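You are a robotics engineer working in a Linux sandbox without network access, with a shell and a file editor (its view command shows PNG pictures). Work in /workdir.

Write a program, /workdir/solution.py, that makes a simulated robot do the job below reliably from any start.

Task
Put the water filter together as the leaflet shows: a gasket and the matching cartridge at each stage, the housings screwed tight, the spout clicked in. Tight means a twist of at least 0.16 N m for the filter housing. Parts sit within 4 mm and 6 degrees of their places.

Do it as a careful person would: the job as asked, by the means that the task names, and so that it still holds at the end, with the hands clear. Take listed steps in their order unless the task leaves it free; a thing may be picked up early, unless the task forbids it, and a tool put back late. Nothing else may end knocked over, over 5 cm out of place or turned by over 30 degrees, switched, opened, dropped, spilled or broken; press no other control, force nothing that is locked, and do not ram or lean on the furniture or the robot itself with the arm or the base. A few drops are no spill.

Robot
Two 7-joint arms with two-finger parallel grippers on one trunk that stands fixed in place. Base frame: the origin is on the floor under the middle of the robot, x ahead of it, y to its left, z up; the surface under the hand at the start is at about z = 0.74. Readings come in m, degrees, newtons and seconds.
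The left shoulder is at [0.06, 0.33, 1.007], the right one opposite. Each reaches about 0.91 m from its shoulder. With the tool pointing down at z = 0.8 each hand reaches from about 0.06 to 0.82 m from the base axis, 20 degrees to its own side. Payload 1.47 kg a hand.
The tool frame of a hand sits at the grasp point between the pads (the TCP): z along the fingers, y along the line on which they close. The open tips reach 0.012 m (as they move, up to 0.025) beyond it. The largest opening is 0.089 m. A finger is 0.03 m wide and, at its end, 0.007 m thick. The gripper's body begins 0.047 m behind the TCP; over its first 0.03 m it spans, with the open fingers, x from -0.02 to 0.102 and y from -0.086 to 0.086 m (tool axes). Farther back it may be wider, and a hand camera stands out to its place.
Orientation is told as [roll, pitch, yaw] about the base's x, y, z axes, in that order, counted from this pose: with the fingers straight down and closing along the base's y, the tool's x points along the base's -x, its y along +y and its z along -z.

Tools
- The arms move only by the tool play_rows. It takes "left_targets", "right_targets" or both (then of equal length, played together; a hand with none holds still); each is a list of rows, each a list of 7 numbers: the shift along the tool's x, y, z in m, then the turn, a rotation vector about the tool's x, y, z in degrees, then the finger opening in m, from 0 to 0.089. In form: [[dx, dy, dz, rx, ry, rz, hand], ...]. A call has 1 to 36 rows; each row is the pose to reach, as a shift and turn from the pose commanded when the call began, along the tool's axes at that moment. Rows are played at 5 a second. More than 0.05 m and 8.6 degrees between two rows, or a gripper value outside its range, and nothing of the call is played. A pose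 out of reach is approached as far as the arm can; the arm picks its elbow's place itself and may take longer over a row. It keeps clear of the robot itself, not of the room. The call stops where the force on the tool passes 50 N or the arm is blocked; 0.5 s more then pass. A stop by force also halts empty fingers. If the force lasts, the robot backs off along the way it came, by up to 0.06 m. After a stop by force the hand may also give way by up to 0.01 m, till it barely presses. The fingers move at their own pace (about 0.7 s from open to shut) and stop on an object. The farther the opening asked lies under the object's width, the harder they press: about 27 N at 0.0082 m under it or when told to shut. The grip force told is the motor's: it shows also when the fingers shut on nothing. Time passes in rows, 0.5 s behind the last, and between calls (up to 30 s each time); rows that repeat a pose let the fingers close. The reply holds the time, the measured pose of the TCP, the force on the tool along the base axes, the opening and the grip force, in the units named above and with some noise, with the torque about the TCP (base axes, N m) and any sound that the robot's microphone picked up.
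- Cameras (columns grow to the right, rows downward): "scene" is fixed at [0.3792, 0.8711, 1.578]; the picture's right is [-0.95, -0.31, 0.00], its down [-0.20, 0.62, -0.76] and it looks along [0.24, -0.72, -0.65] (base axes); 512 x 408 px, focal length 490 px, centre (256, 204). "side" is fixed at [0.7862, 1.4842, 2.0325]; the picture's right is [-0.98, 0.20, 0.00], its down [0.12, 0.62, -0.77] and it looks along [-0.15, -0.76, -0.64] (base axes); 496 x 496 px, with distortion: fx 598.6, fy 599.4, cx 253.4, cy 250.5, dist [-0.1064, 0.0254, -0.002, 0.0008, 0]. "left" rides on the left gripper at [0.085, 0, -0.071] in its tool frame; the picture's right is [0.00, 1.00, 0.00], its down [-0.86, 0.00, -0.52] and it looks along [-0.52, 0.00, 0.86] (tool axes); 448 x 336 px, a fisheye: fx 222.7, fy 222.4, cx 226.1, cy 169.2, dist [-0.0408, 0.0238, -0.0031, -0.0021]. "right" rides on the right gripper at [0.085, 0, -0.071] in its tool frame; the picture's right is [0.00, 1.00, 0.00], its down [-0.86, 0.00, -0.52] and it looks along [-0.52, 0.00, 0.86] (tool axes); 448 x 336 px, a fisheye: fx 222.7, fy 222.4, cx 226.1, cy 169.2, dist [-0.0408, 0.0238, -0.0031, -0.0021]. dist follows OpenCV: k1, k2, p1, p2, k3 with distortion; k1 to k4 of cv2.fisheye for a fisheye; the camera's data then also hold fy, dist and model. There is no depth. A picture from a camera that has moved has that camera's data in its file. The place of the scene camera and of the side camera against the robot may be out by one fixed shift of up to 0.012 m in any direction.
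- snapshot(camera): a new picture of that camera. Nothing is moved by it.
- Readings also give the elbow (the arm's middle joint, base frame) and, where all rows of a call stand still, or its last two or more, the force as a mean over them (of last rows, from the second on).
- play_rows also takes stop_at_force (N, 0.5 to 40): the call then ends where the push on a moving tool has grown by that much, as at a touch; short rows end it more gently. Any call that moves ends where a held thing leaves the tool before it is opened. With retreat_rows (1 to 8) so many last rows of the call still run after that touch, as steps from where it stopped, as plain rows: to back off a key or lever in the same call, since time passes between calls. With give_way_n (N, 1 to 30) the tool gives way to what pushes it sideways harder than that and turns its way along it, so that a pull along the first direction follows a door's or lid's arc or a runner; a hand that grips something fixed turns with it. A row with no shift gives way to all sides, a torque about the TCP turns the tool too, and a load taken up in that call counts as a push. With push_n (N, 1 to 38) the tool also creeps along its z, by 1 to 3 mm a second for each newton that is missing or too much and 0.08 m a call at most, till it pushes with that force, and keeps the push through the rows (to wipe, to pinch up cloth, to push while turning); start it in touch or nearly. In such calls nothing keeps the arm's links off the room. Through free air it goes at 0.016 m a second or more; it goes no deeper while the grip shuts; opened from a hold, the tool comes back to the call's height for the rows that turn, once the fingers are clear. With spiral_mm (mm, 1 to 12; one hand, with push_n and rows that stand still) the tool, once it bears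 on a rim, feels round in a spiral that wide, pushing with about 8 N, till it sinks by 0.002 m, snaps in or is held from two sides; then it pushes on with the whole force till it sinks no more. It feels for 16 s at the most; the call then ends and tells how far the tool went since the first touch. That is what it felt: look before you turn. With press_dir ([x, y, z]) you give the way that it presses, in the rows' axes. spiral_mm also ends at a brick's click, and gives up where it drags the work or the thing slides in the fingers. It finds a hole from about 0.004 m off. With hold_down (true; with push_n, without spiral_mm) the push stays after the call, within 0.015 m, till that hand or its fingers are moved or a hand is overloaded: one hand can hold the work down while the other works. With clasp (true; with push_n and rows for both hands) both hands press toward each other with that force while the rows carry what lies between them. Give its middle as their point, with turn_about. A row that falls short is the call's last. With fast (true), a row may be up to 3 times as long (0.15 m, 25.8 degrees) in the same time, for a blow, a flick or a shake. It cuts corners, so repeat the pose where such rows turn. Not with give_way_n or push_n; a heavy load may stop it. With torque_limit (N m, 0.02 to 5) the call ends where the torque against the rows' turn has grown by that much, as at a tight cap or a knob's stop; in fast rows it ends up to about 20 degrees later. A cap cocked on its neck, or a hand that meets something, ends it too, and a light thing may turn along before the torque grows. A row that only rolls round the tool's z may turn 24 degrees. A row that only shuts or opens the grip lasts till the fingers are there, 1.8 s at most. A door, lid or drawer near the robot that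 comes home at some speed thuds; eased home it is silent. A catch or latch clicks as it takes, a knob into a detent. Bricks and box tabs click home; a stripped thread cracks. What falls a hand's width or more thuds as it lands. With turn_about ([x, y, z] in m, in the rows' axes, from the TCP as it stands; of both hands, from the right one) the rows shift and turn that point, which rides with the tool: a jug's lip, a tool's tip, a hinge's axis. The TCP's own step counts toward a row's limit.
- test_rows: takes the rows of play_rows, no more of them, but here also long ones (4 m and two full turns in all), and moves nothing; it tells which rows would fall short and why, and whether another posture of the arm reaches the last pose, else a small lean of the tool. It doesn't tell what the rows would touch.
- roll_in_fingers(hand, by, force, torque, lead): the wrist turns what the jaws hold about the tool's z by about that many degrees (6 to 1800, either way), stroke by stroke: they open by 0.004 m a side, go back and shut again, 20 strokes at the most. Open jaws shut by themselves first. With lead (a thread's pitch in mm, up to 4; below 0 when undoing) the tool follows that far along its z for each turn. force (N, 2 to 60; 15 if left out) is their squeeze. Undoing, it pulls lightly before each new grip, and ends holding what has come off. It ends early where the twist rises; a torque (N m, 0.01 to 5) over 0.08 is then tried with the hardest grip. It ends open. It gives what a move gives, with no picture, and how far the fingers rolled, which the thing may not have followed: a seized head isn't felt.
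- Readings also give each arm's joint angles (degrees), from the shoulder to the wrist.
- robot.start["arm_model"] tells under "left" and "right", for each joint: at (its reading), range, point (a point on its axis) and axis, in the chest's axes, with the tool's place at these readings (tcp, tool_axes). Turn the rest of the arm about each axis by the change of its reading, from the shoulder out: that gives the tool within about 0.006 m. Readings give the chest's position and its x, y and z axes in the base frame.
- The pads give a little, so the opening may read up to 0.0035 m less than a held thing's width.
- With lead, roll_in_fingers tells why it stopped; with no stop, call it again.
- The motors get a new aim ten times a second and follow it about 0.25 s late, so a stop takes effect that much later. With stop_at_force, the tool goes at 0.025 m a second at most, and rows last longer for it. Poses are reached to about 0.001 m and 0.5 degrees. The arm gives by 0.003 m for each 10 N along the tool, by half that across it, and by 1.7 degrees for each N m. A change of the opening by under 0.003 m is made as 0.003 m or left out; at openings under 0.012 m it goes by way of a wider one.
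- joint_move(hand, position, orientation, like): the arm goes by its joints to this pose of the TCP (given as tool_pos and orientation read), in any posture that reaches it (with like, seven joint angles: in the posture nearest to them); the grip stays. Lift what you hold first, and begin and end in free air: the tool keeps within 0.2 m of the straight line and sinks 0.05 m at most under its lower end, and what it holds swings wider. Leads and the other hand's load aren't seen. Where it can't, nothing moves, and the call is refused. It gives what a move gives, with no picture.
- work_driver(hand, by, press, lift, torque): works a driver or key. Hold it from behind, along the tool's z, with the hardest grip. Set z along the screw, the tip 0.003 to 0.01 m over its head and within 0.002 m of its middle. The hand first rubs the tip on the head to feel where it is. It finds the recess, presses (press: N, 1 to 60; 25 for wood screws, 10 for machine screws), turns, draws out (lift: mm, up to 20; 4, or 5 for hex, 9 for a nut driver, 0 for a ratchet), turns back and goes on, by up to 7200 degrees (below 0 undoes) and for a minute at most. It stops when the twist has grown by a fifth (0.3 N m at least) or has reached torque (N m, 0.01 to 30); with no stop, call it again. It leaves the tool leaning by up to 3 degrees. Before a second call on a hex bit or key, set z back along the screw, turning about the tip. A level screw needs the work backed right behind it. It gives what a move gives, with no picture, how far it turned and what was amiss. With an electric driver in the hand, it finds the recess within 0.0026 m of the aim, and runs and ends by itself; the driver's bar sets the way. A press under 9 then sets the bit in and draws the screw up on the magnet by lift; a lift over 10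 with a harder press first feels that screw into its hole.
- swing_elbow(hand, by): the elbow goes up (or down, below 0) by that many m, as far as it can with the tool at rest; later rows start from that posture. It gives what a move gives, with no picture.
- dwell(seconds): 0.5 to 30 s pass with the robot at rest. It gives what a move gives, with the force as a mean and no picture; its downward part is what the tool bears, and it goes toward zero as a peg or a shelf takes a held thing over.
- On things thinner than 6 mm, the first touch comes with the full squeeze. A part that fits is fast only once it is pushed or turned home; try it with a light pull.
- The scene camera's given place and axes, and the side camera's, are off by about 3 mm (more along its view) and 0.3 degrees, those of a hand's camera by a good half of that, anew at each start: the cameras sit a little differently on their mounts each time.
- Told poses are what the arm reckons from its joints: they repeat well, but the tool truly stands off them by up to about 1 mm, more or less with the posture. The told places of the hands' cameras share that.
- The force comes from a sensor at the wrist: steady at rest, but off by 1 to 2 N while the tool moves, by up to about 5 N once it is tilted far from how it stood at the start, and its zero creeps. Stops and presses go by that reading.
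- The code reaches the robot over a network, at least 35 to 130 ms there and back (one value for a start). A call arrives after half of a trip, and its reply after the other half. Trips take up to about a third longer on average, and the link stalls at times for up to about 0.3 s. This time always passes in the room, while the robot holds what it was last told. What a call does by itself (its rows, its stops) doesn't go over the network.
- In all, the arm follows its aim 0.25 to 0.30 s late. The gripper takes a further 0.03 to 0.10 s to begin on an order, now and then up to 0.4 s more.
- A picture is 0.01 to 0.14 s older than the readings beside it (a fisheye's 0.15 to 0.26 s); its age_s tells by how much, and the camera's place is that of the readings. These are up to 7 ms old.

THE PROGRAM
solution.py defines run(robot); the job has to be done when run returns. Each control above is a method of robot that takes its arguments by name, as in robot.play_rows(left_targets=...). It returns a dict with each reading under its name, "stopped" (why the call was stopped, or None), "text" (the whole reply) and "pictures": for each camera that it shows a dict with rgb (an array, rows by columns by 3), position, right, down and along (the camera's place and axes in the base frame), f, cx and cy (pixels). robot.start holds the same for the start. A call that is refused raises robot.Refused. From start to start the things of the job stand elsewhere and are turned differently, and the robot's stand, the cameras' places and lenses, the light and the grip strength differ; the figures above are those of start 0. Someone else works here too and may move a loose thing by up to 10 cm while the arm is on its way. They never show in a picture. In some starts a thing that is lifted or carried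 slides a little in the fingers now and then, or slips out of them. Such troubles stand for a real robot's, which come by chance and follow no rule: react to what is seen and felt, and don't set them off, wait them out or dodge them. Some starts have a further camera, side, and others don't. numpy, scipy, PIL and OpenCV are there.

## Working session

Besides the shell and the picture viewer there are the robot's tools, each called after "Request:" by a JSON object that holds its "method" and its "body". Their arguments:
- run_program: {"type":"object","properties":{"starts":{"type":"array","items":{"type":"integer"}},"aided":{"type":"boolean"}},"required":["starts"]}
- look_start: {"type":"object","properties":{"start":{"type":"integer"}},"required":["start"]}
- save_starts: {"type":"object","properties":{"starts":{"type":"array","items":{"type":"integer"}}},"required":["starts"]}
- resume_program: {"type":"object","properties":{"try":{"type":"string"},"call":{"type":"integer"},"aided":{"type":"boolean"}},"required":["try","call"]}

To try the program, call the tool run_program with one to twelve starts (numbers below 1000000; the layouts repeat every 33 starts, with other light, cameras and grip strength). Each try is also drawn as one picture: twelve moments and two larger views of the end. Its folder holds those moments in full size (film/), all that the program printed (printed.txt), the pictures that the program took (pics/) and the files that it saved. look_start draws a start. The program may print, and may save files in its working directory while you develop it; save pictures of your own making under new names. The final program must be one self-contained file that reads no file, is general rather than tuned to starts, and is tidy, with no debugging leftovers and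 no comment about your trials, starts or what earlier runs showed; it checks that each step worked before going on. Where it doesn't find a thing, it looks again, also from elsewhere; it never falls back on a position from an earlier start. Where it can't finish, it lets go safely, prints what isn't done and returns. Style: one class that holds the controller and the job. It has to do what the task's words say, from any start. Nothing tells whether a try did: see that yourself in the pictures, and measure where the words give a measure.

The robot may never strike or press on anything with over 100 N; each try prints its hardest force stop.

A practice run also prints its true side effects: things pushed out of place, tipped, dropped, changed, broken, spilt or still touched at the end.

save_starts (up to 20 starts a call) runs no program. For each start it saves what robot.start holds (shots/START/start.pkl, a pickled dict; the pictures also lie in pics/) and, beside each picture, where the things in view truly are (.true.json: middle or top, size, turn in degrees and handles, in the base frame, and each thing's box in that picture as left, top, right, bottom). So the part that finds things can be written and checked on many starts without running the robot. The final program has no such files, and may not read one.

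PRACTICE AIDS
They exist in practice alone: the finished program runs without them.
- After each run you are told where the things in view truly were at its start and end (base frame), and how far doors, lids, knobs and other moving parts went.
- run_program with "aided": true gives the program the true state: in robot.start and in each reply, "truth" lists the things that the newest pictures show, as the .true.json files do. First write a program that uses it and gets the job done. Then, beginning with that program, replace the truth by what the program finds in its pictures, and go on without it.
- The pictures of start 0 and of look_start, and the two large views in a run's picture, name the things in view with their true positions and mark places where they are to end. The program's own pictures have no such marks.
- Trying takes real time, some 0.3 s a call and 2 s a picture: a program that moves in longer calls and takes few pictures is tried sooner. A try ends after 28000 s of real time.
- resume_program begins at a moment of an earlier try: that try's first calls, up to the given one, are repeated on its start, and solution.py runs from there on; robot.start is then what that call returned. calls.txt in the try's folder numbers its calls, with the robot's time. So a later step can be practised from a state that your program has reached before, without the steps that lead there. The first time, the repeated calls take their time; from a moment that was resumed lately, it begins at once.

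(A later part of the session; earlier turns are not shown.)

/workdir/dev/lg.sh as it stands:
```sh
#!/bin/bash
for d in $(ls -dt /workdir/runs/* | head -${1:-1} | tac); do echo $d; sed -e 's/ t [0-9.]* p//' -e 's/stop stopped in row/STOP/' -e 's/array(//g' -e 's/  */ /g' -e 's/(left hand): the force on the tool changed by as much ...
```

```bash
cd /workdir; for r in 013 014; do echo == $r; sed -n '/^def run/,$p' runs/${r}_start0/solution.py | cut -c1-240 | head -14; sed -e 's/ t [0-9.]* p//' -e 's/  */ /g' runs/${r}_start0/log.txt | grep -v '^left\|^right_\|^chest\|^time' | head -8 | cut -c1-330; done; grep -c . runs/013_start0/calls.txt; tail -12 runs/013_start0/calls.txt | cut -c1-200
```

```text
== 013
def run(robot):
    c=Ctl(robot); h='right'; n='housing'; c.grip[h]=0.04
    c.snap(h,'h0')
    for k in range(3):
        r=c.take(robot.roll_in_fingers(hand=h,by=1800,force=20,torque=0.2,lead=2)); c.sync(h); c.show(h,'roll %s'%(c.near(h,n),)); print(r['text']); print([k for k in r])
        print(c.tr('base'),c.tr('gasket'))
        c.snap(h,'r%d'%k)
roll (array([-0.0016, 0.0008, -0.0496]), ([0.644, -0.07, 0.838], -73.0, 0)) r [0.6456, -0.0708, 0.8876] [0.2, 0.1, 164.3] F [-0.4, 0.0, -0.1] T [0.01, -0.05, 0.0] gap 0.0716 0.0 stop the twist at the wrist rose to the torque asked for ['fingers rolled: 775.0', 'strokes: 7', 'stopped: the twist at the wrist rose to the torque ask
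fingers rolled: 775.0
strokes: 7
stopped: the twist at the wrist rose to the torque asked for
['stopped', 'text', 'time_s', 'left_tool_pos', 'left_orientation', 'left_wrist_force', 'left_mean force', 'left_ft_torque', 'left_finger_gap', 'left_finger_force', 'left_joint angles', 'left_elbow', 'right_tool_pos', 'right_orientation', 'right_wrist_force', 'right_mean force', 'right_ft_torque', 'right_finger_gap', 'right_finge
[([0.645, -0.012, 0.772], -91.0, 0)] [([0.667, 0.41, 0.755], -85.0, 0), ([0.675, 0.322, 0.755], -85.0, 0), ([0.643, -0.07, 0.775], -85.0, 0)]
roll (array([-0.0015, 0.0008, -0.0498]), ([0.644, -0.07, 0.838], -76.0, 0)) r [0.6455, -0.0708, 0.8878] [0.2, 0.1, 163.3] F [-0.2, 0.0, 0.1] T [0.01, -0.02, 0.0] gap 0.0712 0.0 stop the twist at the wrist rose to the torque asked for ['fingers rolled: 1.0', 'strokes: 2', 'stopped: the twist at the wrist rose to the torque asked 
fingers rolled: 1.0
== 014
def run(robot):
    c=Ctl(robot); h='right'; n='housing'; c.grip[h]=0.04
    c.snap(h,'h0')
    r=c.take(robot.roll_in_fingers(hand=h,by=700,force=20,torque=0.2,lead=2)); c.sync(h); c.show(h,'roll %s'%(c.near(h,n),))
    c.grip[h]=0.072
    c.move(h,R=yawR(-20)); c.show(h,'back')
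    c.move(h,grip=0.04,hold=3); c.show(h,'grip')
    c.move(h,hold=2,push_n=15)
    for k in range(60):
        R=c.cmd[h][1]@Rot.from_euler('z',5,degrees=True).as_matrix()
        r=c.move(h,R=R,hold=2); c.show(h,'%s b %s'%(c.near(h,n)[1],c.tr('base')[0][1]))
        if abs(c.tr('base')[0][1]+90)>8: break
roll (array([ 0.0003, -0.0007, -0.0506]), ([0.645, -0.07, 0.838], 15.0, 0)) r [0.6447, -0.0693, 0.8886] [0.0, 0.1, 79.1] F [-0.4, -0.2, -0.1] T [0.03, -0.06, 0.0] gap 0.0716 0.1 stop ['fingers rolled: 700.0', 'strokes: 5']
back r [0.645, -0.071, 0.8887] [0.1, 0.0, -3.4] F [-0.3, -0.1, 0.0] T [0.03, -0.05, 0.0] gap 0.0716 0.0 stop 
grip r [0.6451, -0.0702, 0.8886] [0.2, -0.1, -3.3] F [0.7, 2.4, 1.8] T [0.07, -0.07, 0.02] gap 0.058 27.2 stop 
([0.645, -0.07, 0.838], 11.0, 0) b -90.0 r [0.6451, -0.0702, 0.8885] [0.2, -0.2, -3.7] F [-4.8, 1.6, 14.7] T [0.07, -0.01, 0.05] gap 0.058 26.9 stop 
([0.645, -0.07, 0.838], 11.0, 0) b -90.0 r [0.6452, -0.0702, 0.8885] [0.2, -0.2, -3.7] F [-4.7, 1.7, 14.7] T [0.05, 0.01, 0.04] gap 0.058 27.0 stop 
([0.645, -0.07, 0.838], 11.0, 0) b -90.0 r [0.6452, -0.0702, 0.8885] [0.2, -0.2, -3.7] F [-4.7, 1.7, 14.7] T [0.04, 0.02, 0.04] gap 0.058 26.7 stop 
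([0.645, -0.07, 0.838], 11.0, 0) b -90.0 r [0.6452, -0.0702, 0.8885] [0.2, -0.2, -3.7] F [-4.7, 1.6, 14.6] T [0.06, 0.0, 0.04] gap 0.058 26.8 stop 
([0.645, -0.07, 0.838], 11.0, 0) b -90.0 r [0.6452, -0.0702, 0.8885] [0.2, -0.2, -3.7] F [-4.7, 1.9, 14.6] T [0.04, 0.0, 0.03] gap 0.058 26.9 stop 
60
49 81.0 s play_rows
50 82.3 s play_rows
51 83.6 s play_rows
52 84.9 s play_rows
53 85.0 s snapshot
54 85.1 s snapshot
55 150.4 s roll_in_fingers
56 150.5 s snapshot
57 162.0 s roll_in_fingers
58 162.2 s snapshot
59 173.5 s roll_in_fingers
60 173.7 s snapshot
```

```bash
cd /workdir && cat src/a_head.py
```

```text
"""Puts the three-stage water filter together: gaskets, cartridges, housings, spout.

Lengths are in metres and angles in degrees, in the robot's base frame. A pose is a pair
(position, 3x3 matrix whose columns are the tool's axes).
"""
from functools import cache
from itertools import product
from types import SimpleNamespace

import cv2
import numpy as np
from scipy.ndimage import gaussian_filter1d
from scipy.spatial.transform import Rotation

UP = np.array([0.0, 0.0, 1.0])
FINGERS_DOWN = np.diag([-1.0, 1.0, -1.0])
HANDS = ("left", "right")

# The arms.
SHOULDER = {"left": np.array([0.06, 0.33, 1.007]), "right": np.array([0.06, -0.33, 1.007])}
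PARKING = {"left": np.array([0.38, 0.48, 1.04]), "right": np.array([0.36, -0.42, 1.04])}
WRIST_LENGTH, WRIST_OFFSET, MAX_STRETCH = 0.247, 0.076, 0.636
WIDE_OPEN = 0.089

# The table and the base. The base's own frame has x to its back and y to its left.
TABLE, TRAY_FLOOR, RIB_TOP = 0.74, 0.744, 0.753
TABLE_FRONT, TABLE_HALF_WIDTH, LEAFLET_FOOT = 0.44, 0.565, 0.84
BASE_HALF = np.array([0.045, 0.1625])
BASE_TOP, BOSS_TOP, SPIGOT_TOP, SOCKET_TOP = 0.773, 0.787, 0.805, 0.789
STAGES, SOCKET = (0.118, 0.030, -0.058), -0.133
TRAY_HALF = np.array([0.085, 0.135])
WOOD = np.array([165.0, 107.0, 59.0])

# The parts: radius and length.
CARTRIDGES = ("sediment", "carbon", "mineral")
SIZE = {"gasket": (0.0275, 0.004), "housing": (0.029, 0.121), "spout": (0.009, 0.187),
        **{kind: (0.0175, 0.095) for kind in CARTRIDGES}}
ARCH_RADIUS, ARCH_HEIGHT, TUBE_RADIUS = 0.030, 0.152, 0.0046


def unit(v):
    v = np.asarray(v, float)
    return v / (np.linalg.norm(v, axis=-1, keepdims=True) + 1e-12)


def heading(yaw):
    """The level direction at this yaw."""
    a = np.radians(yaw)
    return np.stack([np.cos(a), np.sin(a), np.zeros_like(a)], -1)


def bearing(v):
    return float(np.degrees(np.arctan2(v[1], v[0])))


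def wrapped(angle):
    return (angle + 180.0) % 360.0 - 180.0


def turn(axis, angle):
    return Rotation.from_rotvec(unit(axis) * angle, degrees=True).as_matrix()


def turn_between(a, b):
    """The least turn that takes direction a to direction b."""
    axis = np.cross(a, b)
    return turn(axis, np.degrees(np.arctan2(np.linalg.norm(axis), a @ b)))


def angle_between(a, b):
    return float(np.degrees(np.arccos(np.clip(unit(a) @ unit(b), -1, 1))))


def tool_frame(yaw, lean=0.0):
    """Fingers down with the camera behind them, facing `yaw`; the tips lean ahead by `lean`."""
    return Rotation.from_euler("yz", [-lean, yaw], degrees=True).as_matrix() @ FINGERS_DOWN


def at_height(p, z):
    return np.array([p[0], p[1], z])


def tip_reach(gap):
    """How far the fingertips stand beyond the TCP at this opening."""
    return float(np.interp(gap, [0.035, 0.055, 0.07, 0.089], [0.025, 0.022, 0.019, 0.0124]))


def lattice(xs, ys, zs, radius):
    """Spheres (x, y, z, radius) on a lattice."""
    return np.array([(x, y, z, radius) for x in xs for y in ys for z in zs])


def gripper_spheres(gap):
    """The gripper and its camera as spheres in the tool frame."""
    tip, half = tip_reach(gap), gap / 2
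    knuckle = np.array([0, np.interp(gap, [0, 0.04, 0.066, 0.089], [0.042, 0.060, 0.071, 0.078]),
                        tip - np.interp(gap, [0.04, 0.089], [0.075, 0.082]), 0.010])
    across = (-0.0115, -0.004, 0.004, 0.0115)
    side = np.vstack([
        lattice(across, [half + 0.004], [tip - 0.004], 0.0042),
        lattice((-0.008, 0, 0.008), [half + 0.0075], tip - np.linspace(0.015, 0.05, 5), 0.008),
        np.linspace([0, half + 0.008, tip - 0.048, 0.010], knuckle, 5),
        np.linspace(knuckle, [0, 0.045, -0.085, 0.010], 3)])
    body = [lattice((-0.008, 0.017), np.linspace(-0.038, 0.038, 5), (-0.062, -0.08), 0.016),
            lattice([0], (-0.02, 0.02), (-0.105, -0.135), 0.036),
            lattice([-0.038], [0], (-0.095, -0.115), 0.022),
            lattice([0], [0], (-0.165, -0.2, -0.24), 0.046),
            np.linspace([0.093, 0, -0.083, 0.021], [0.045, 0, -0.118, 0.010], 4)]
    return np.vstack([side, side * [1, -1, 1, 1], *body])


def spout_line(count=20):
    """The middle line of the spout's tube: foot at the origin, arch towards -x."""
    a = np.linspace(0, np.pi, count)
    arch = np.stack([ARCH_RADIUS * (np.cos(a) - 1), 0 * a, ARCH_HEIGHT + ARCH_RADIUS * np.sin(a)], -1)
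    return np.vstack([np.linspace([0, 0, 0.055], arch[0], count, endpoint=False), arch,
                      np.linspace(arch[-1], arch[-1] - 0.016 * UP, count // 4 + 1)[1:]])


def new_part(kind, foot, axes=None):
    """A part: the middle of its lower end, and its own axes with z along its length."""
    return SimpleNamespace(kind=kind, foot=np.array(foot, float), axes=np.eye(3) if axes is None else axes,
                           fitted=False)


def along(part, distance):
    return part.foot + distance * part.axes[:, 2]


def middle(part):
    return along(part, SIZE[part.kind][1] / 2 if part.kind in SIZE else 0.0)


def lean_of(part):
    return angle_between(part.axes[:, 2], UP)


def part_spheres(part):
    """The part as spheres."""
    radius, length = SIZE[part.kind]
    if part.kind == "spout":
        local = np.vstack([np.c_[spout_line(12), np.full(27, TUBE_RADIUS + 0.001)],
                           lattice([0], [0], (0.005, 0.012), TUBE_RADIUS),
                           lattice([0], [0], (0.022, 0.034, 0.046), radius)])
    else:
        small = min(0.007, length / 2)
        ring = heading(np.arange(0, 360, 30)) * (radius - small)
        levels = np.linspace(small, length - small, 1 + int(length / 0.015))
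        local = np.vstack([np.c_[ring + z * UP, np.full(len(ring), small)] for z in levels])
    return np.c_[part.foot + local[:, :3] @ part.axes.T, local[:, 3]]


def prism_distance(plan, z, low, high):
    """The distance to an upright prism, given the distance to its ground plan."""
    tall = np.maximum(low - z, z - high)
    return np.hypot(np.maximum(plan, 0), np.maximum(tall, 0)) + np.minimum(np.maximum(plan, tall), 0)


def distance_to(thing, points):
    """The distance from each point to the thing; below zero inside it."""
    x, y, z = np.moveaxis((points - thing.foot) @ thing.axes, -1, 0)
    if thing.kind == "base":
        stage = np.min([np.hypot(x, y - at) for at in STAGES], 0)
        prisms = [(np.maximum(abs(x) - BASE_HALF[0], abs(y) - BASE_HALF[1]), 0, BASE_TOP - TABLE),
                  (stage - 0.022, 0, BOSS_TOP - TABLE), (stage - 0.006, 0, SPIGOT_TOP - TABLE),
                  (np.hypot(x, y - SOCKET) - 0.012, 0, SOCKET_TOP - TABLE)]
    elif thing.kind == "tray":
        plan = np.maximum(abs(x) - TRAY_HALF[0], abs(y) - TRAY_HALF[1])
        prisms = [(plan, 0, TRAY_FLOOR - TABLE), (abs(plan + 0.002) - 0.002, 0, RIB_TOP - TABLE)]
    elif thing.kind == "spout":
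        arch = np.hypot(np.hypot(x + ARCH_RADIUS, np.maximum(z - ARCH_HEIGHT, 0)) - ARCH_RADIUS, y)
        prisms = [(arch - TUBE_RADIUS, 0.13, 1), (np.hypot(x, y) - TUBE_RADIUS, 0, ARCH_HEIGHT),
                  (np.hypot(x, y) - 0.012, 0, 0.052)]
    elif thing.kind == "gasket":
        prisms = [(abs(np.hypot(x, y) - 0.025) - 0.0025, 0, SIZE["gasket"][1])]
    else:
        prisms = [(np.hypot(x, y) - SIZE[thing.kind][0], 0, SIZE[thing.kind][1])]
    return np.min([prism_distance(plan, z, low, high) for plan, low, high in prisms], 0)


def moved(part, pose):
    """A copy of a part that is given in the frame `pose`, told in that frame's own parent."""
    return new_part(part.kind, pose[0] + pose[1] @ part.foot, pose[1] @ part.axes)


def inverse(pose):
    return -pose[1].T @ pose[0], pose[1].T
```

```bash
cd /workdir && cat src/b_vision.py
```

```text
# ---------------------------------------------------------------------- outlines
# A shape is a table of edge points: place, tangent, the two faces that meet there, and rounding.

def edge_table(points, tangents, front, back, radius):
    columns = np.broadcast_arrays(points, tangents, front, back)
    return np.hstack([*columns, np.full((len(points), 1), radius)])


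def crease(points, face, other, radius=0.0):
    return np.vstack([edge_table(points, np.cross(a, b), a, b, radius) for a, b in ((face, other), (other, face))])


def tube(line, radius):
    tangents = unit(np.gradient(line, axis=0))
    return np.vstack([edge_table(line, way * tangents, 0.0, 0.0, radius) for way in (1, -1)])


def frame_shape(half, z, face, rounding=0.0):
    """The four level edges of a box's top or bottom face."""
    tables = []
    for out in heading(np.arange(0, 360, 90.0)):
        side = np.cross(UP, out)
        span = abs(side[:2]) @ half - 0.006
        line = out * (abs(out[:2]) @ half - rounding) + np.outer(np.linspace(-span, span, int(span / 0.005)), side)
        tables.append(crease(line + z * UP - rounding * face, out, face, rounding))
    return np.vstack(tables)


def drum_shape(radius, low, high):
    out = heading(np.arange(0, 360, 12.0))
    line = np.outer(np.linspace(low + 0.003, high - 0.003, 2 + int((high - low) / 0.007)), UP)
    return np.vstack([tube(line, radius), crease(radius * out + low * UP, out, -UP),
                      crease(radius * out + high * UP, out, UP)])


def ring_shape(long=0.0254, wide=0.0254):
    return tube(heading(np.arange(0, 360, 10.0)) * [long, wide, 0] + 0.0023 * UP, 0.0031)


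SHAPES = {"base": frame_shape(BASE_HALF, BASE_TOP - TABLE, UP, 0.004),
          "tray": np.vstack([frame_shape(TRAY_HALF, RIB_TOP - TABLE, UP), frame_shape(TRAY_HALF, 0, -UP)]),
          "gasket": ring_shape(), "spout": tube(spout_line(), TUBE_RADIUS),
          "housing": np.vstack([drum_shape(0.0285, 0.103, 0.119), drum_shape(0.029, 0.001, 0.0145)]),
          **{kind: drum_shape(0.0185, 0.001, 0.095) for kind in CARTRIDGES}}

# For each kind: its colour map, and the mix of red, green and blue in which it outshines what is round it.
LOOKS = {"base": ("white", (0, 0, 1)), "tray": ("green", (-1, 1, 0)), "gasket": ("red", (1, -1.4, 0)),
         "housing": ("white", (0, 0, 1)), "sediment": ("white", (0, 0, 1)), "carbon": ("black", (-0.5, -1, 0)),
         "mineral": ("blue", (-0.7, 0, 0.7)), "spout": ("chrome", None)}


def outline(shape, foot, axes, eye):
    """The edge points, the way out of the silhouette at each, and whether each is on the silhouette.

    `foot` and `axes` may hold many poses at once.
    """
    points, tangents, front, back, radius = shape[:, :3], shape[:, 3:6], shape[:, 6:9], shape[:, 9:12], shape[:, 12:]
    rays = points - (eye - foot)[..., None, :] @ axes
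    shown = ((rays * front).sum(-1) <= 0) & ((rays * back).sum(-1) >= 0)
    out = np.cross(rays, tangents)
    distance = np.sqrt((out ** 2).sum(-1, keepdims=True)) + 1e-9
    out /= distance
    points = points + out * radius / np.sqrt(1 - np.minimum(radius / distance, 0.7) ** 2)
    to_base = np.swapaxes(axes, -1, -2)
    return foot[..., None, :] + points @ to_base, out @ to_base, shown & (distance[..., 0] > 2 * radius[:, 0])


# ---------------------------------------------------------------------- pictures

def ramp(x, zero, one):
    return np.clip((x - zero) / (one - zero), 0, 1)


def chroma(rgb):
    red, green, blue = np.log(cv2.GaussianBlur(rgb, (0, 0), 0.6) + 4).transpose(2, 0, 1)
    return red - green, blue - green


def balanced(rgb):
    """The picture with exposure and colour cast evened out on the table's wood."""
    rgb = rgb.astype(np.float32)
    red, blue = chroma(rgb)
    wood = (abs(red - 0.43) < 0.2) & (abs(blue + 0.58) < 0.17)
    return rgb * np.float32(WOOD / np.median(rgb[wood], 0)) if wood.sum() > 1000 else rgb


def colour_maps(rgb):
    red, blue = chroma(rgb)
    light = rgb.max(-1)
    green = ramp(red, 0.2, 0.08) * ramp(blue, -0.08, -0.16) * ramp(red + blue, -0.1, -0.24) * ramp(light, 210, 180)
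    smooth = cv2.GaussianBlur(rgb, (0, 0), 0.8)
    detail = np.linalg.norm(cv2.morphologyEx(smooth, cv2.MORPH_GRADIENT, np.ones((3, 3))), axis=-1)
    plain = np.maximum(green, ramp(red - blue, 0.55, 0.8))
    return {"green": green, "chrome": ramp(cv2.GaussianBlur(detail * (1 - plain), (0, 0), 1.2), 6, 24),
            "white": (1 - green) * ramp(rgb[..., 2], 85, 125) * ramp(abs(red - 0.11), 0.25, 0.15) * ramp(blue, -0.42, -0.3),
            "red": ramp(red + blue, 0.15, 0.35) * ramp(red, 0.4, 0.6),
            "blue": ramp(blue - red, 0.25, 0.55),
            "black": ramp(light, 72, 52) * ramp(red + blue, -0.22, -0.1) * ramp(red, 0.45, 0.3)}


def project(view, points):
    local = (points - view.eye) @ view.axes
    off_axis = np.hypot(local[..., 0], local[..., 1]) + 1e-9
    angle = np.minimum(np.arctan2(off_axis, local[..., 2]), 1.5)
    bent = angle * np.polyval([*view.lens[::-1], 1], angle * angle)
    return local[..., :2] * (bent / off_axis)[..., None] * view.focal + view.centre


def sample(image, pixels):
    """The image's values at these places; 0 outside it."""
    flat = pixels.reshape(-1, 2).astype(np.float32)
    padded = np.resize(flat, (len(flat) // 1024 + 1, 1024, 2))
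    values = cv2.remap(image, padded, None, cv2.INTER_LINEAR)
    return values.reshape(-1, *image.shape[2:])[:len(flat)].reshape(pixels.shape[:-1] + image.shape[2:])


def new_view(hand, picture, pose, gap):
    """A picture of a hand's fisheye, with a mask of the pixels that the gripper leaves free."""
    rgb = balanced(picture["rgb"])
    view = SimpleNamespace(hand=hand, pose=pose, rgb=rgb, maps=colour_maps(rgb), eye=np.array(picture["position"], float),
                           axes=np.array([picture["right"], picture["down"], picture["along"]], float).T,
                           focal=np.array([picture["f"], picture.get("fy", picture["f"])]),
                           centre=np.array([picture["cx"], picture["cy"]]) - 0.5, lens=list(picture["dist"])[:4])
    free = np.zeros(rgb.shape[:2], np.uint8)
    cv2.circle(free, tuple(int(v) for v in view.centre), int(0.98 * view.focal[0]), 1, -1)
    for corners in gripper_blocks(gap):
        pixels = project(view, pose[0] + corners @ pose[1].T)
        cv2.fillConvexPoly(free, cv2.convexHull(pixels.round().astype(np.int32)), 0)
    view.free = cv2.erode(free, np.ones((5, 5), np.uint8), borderValue=0).astype(np.float32)
    return view


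def gripper_blocks(gap):
    """Convex blocks in the tool frame that cover the gripper as its own camera sees it."""
    tip, half = tip_reach(gap), gap / 2
    knuckle = np.interp(gap, [0, 0.04, 0.066, 0.089], [0.052, 0.070, 0.081, 0.088])
    blocks = [list(product((-0.03, 0.031), np.linspace(-0.056, 0.056, 7), (-0.047, -0.06)))]
    for side in (1, -1):
        root = list(product((-0.016, 0.016), side * np.array([half - 0.001, half + 0.018]), [tip - 0.046]))
        blocks.append(root + list(product((-0.016, 0.016), side * np.array([half - 0.001, half + 0.008]), [tip])))
        blocks.append(root + list(product((-0.012, 0.012), side * np.array([0.03, knuckle]), (tip - 0.07, -0.075))))
    return [np.array(block) for block in blocks]


def remount(view, change):
    """Shifts and turns the camera on its hand by a small change, told in the tool's axes."""
    frame = view.pose[1]
    view.eye = view.eye + frame @ change[:3]
    view.axes = Rotation.from_rotvec(frame @ change[3:]).as_matrix() @ view.axes


def in_sight(view, points, others):
    """How far each point is in the picture, clear of the gripper and not behind one of the other things."""
    way = points[:, None] + np.geomspace(0.004, 0.16, 20)[:, None] * unit(view.eye - points)[:, None]
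    clear = np.all([(distance_to(thing, way) > 0).all(1) for thing in others], 0)
    return clear & (sample(view.free, project(view, points)) > 0.99)


def silhouette(part, view, others, shape=None):
    """The points of the part's outline that are in sight, the way out at each, and their share of the whole."""
    points, out, shown = outline(SHAPES[part.kind] if shape is None else shape, part.foot, part.axes, view.eye)
    seen = in_sight(view, points[shown], others)
    return points[shown][seen], out[shown][seen], seen.sum() / (len(seen) + 1)


def find_edges(view, mix, points, out, reach):
    """Looks `reach` pixels to both sides of each point for the edge.

    Gives the size of a pixel there, the edge's offset in pixels, and how much it is to be trusted.
    """
    pixels = project(view, points)
    across = project(view, points + 1e-4 * out) - pixels
    pixel_size = 1e-4 / np.linalg.norm(across, axis=-1)
    steps = np.arange(-reach - 1, reach + 1.1, 0.5)
    lines = pixels[:, None] + steps[:, None] * unit(across)[:, None]
    profile = gaussian_filter1d(sample(view.rgb, lines), 1.0, axis=1)
    slope = profile[:, :-2] - profile[:, 2:]
    slope = np.linalg.norm(slope, axis=-1) if mix is None else slope @ mix
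    steps, rows = steps[1:-1], np.arange(len(points))
    best = 1 + np.argmax((slope * (1 - 0.6 * (steps / reach) ** 2))[:, 1:-1], 1)
    before, peak, after = (slope[rows, best + k] for k in (-1, 0, 1))
    offset = steps[best] + np.clip(0.25 * (after - before) / np.maximum(2 * peak - before - after, 1e-3), -0.5, 0.5)
    free = sample(view.free, lines[rows, best + 1]) * sample(view.free, pixels)
    return pixel_size, offset, ramp(peak, 3, 12) * (free > 0.99)


def refine(part, views, spread, reaches=(5, 3, 2, 2), others=(), frame=np.eye(3), shape=None, camera_spread=0.0):
    """Moves the part until its outline lies on the edges in the views.

    `spread` tells how far it may be off: along the axes of `frame`, and round them in degrees.
    With a `camera_spread` the camera's mounting is fitted too, and its change is returned.
    """
    spread = np.r_[spread[:3], np.radians(spread[3:]), 0.3, camera_spread * np.repeat([0.002, 0.004], 3)] + 1e-9
    total = np.zeros(13)
    for reach in reaches:
        pivot, lines = middle(part), []
        for view in views:
            (points, out, _), tool = silhouette(part, view, others, shape), view.pose[1]
            if len(points):
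                pixel_size, offset, trust = find_edges(view, LOOKS[part.kind][1], points, out, reach)
                effects = np.c_[out @ frame, np.cross(points - pivot, out) @ frame, pixel_size,
                                -out @ tool, -np.cross(points - view.eye, out) @ tool] / pixel_size[:, None]
                lines.append(np.c_[effects * spread, offset, trust])
        if not lines:
            break
        effects, offset, trust = np.split(np.vstack(lines), [13, 14], axis=1)
        miss = offset
        for tolerance in np.geomspace(reach, 0.15 * reach, 6):
            weighted = effects * trust / (1 + (miss / tolerance) ** 2) ** 2
            step = np.linalg.solve(weighted.T @ effects + np.eye(13), (weighted * offset).sum(0) - total)
            miss = offset - effects @ step[:, None]
        total = (total + step) * (np.arange(13) != 6)
        step *= spread
        swing = Rotation.from_rotvec(frame @ step[3:6]).as_matrix()
        part.foot, part.axes = pivot + frame @ step[:3] + swing @ (part.foot - pivot), swing @ part.axes
        for view in views if camera_spread else ():
            remount(view, step[7:])
        part.dbg=(step[6],np.sqrt(np.median(miss[trust>0.5]**2)),int((trust>0.5).sum()),np.mean(abs(miss[trust>0.5])<0.7))
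    return (total * spread)[7:]


def evidence(part, views, others=()):
    """How well the views bear the part out.

    Gives the share of its outline that is in sight, the share of that with an edge right on it,
    and how sharply the part's colour ends there.
    """
    colour, mix = LOOKS[part.kind]
    shares, scores = [], [np.zeros((1, 2))]
    for view in views:
        points, out, share = silhouette(part, view, others)
        shares.append(share)
        if len(points):
            _, offset, trust = find_edges(view, mix, points, out, 2)
            inner, outer = (sample(view.maps[colour], project(view, points + depth * out)) for depth in (-0.0025, 0.005))
            scores.append(np.c_[trust * (abs(offset) < 1), inner - outer])
    return (max(shares), *np.vstack(scores).mean(0))


def resting_poses(kind):
    """The ways in which a thing can rest on the table or in a tray: (height of its foot, axes)."""
    yaws = [turn(UP, yaw) for yaw in np.arange(0, 360, 7.5)]
    if kind in ("base", "tray"):
        return [(TABLE, turn(UP, yaw)) for yaw in np.arange(-48, 49, 3) * (1 if kind == "base" else 1.9)]
    if kind == "gasket":
        return [(z, np.eye(3)) for z in (RIB_TOP, TRAY_FLOOR - 0.002)]
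    if kind == "spout":
        return [(z, yaw @ axes) for yaw in yaws for z, axes in (
            (TRAY_FLOOR - 0.001, turn([0, -1, 0], 2)), (TABLE + 0.008, turn([1, 0, 0], 90)), (TABLE + 0.008, turn([1, 0, 0], -90)))]
    lying = [(TRAY_FLOOR - 0.001 + SIZE[kind][0], yaw @ turn([0, -1, 0], 90)) for yaw in yaws]
    return [(TRAY_FLOOR - 0.001, np.eye(3))] + lying[:48 if kind == "housing" else 24]


def guesses(kind, views, low, high, step=0.004):
    """Resting poses between two corners of the table, from the one that fits the views best on down."""
    xs, ys = (np.arange(a - 0.14, b + 0.14, step) for a, b in zip(low, high))
    grid = np.stack([*np.meshgrid(xs, ys, indexing="ij"), np.zeros((len(xs), len(ys)))], -1)
    eye = np.mean([view.eye for view in views], 0) - at_height((np.array(low) + high) / 2, 0)

    @cache
    def plane(level):
        pixels = [project(view, grid + level * step * UP) for view in views]
        free = [sample(view.free, p) for view, p in zip(views, pixels)]
        seen = sum(sample(view.maps[LOOKS[kind][0]], p) * f for view, p, f in zip(views, pixels, free))
        return seen / np.maximum(sum(free), min(2, len(views)))

    found = []
    for z, axes in resting_poses(kind):
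        centre = at_height(middle(new_part(kind, z * UP, axes)), 0)
        points, out, shown = outline(SHAPES[kind], z * UP - centre, axes, eye)
        score = np.zeros(grid.shape[:2], np.float32)
        for depth, sign in ((-0.003, 1), (0.007, -1)):
            for i, j, level in ((points + depth * out)[shown] / step).round().astype(int):
                score += sign * np.roll(plane(level), (-i, -j), (0, 1))
        score *= ((grid[..., :2] >= low) & (grid[..., :2] <= high)).all(-1) / shown.sum()
        peaks = (score == cv2.dilate(score, np.ones((7, 7)))) & (score > 0.1)
        found += [(s, new_part(kind, p + z * UP - centre, axes)) for s, p in zip(score[peaks], grid[peaks])]
    return sorted(found, key=lambda entry: -entry[0])


def ribbing(housing, views, height):
    """How strongly the housing's band at this height shows the cap's 22 ribs."""
    strengths = [0.0]
    for view in views:
        angles = bearing((view.eye - along(housing, height)) @ housing.axes) + np.arange(-50, 51, 2.0)
        pixels = project(view, along(housing, height) + 0.0285 * heading(angles) @ housing.axes.T)
        if sample(view.free, pixels).min() > 0.99:
            shade = np.log(sample(view.rgb, pixels).mean(-1) + 4)
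            ripple = np.clip(shade - gaussian_filter1d(shade, 4), -0.03, 0.03)
            strengths.append(abs(ripple @ np.exp(22j * np.radians(angles))))
    return sum(strengths) / max(1, len(strengths) - 1)
```

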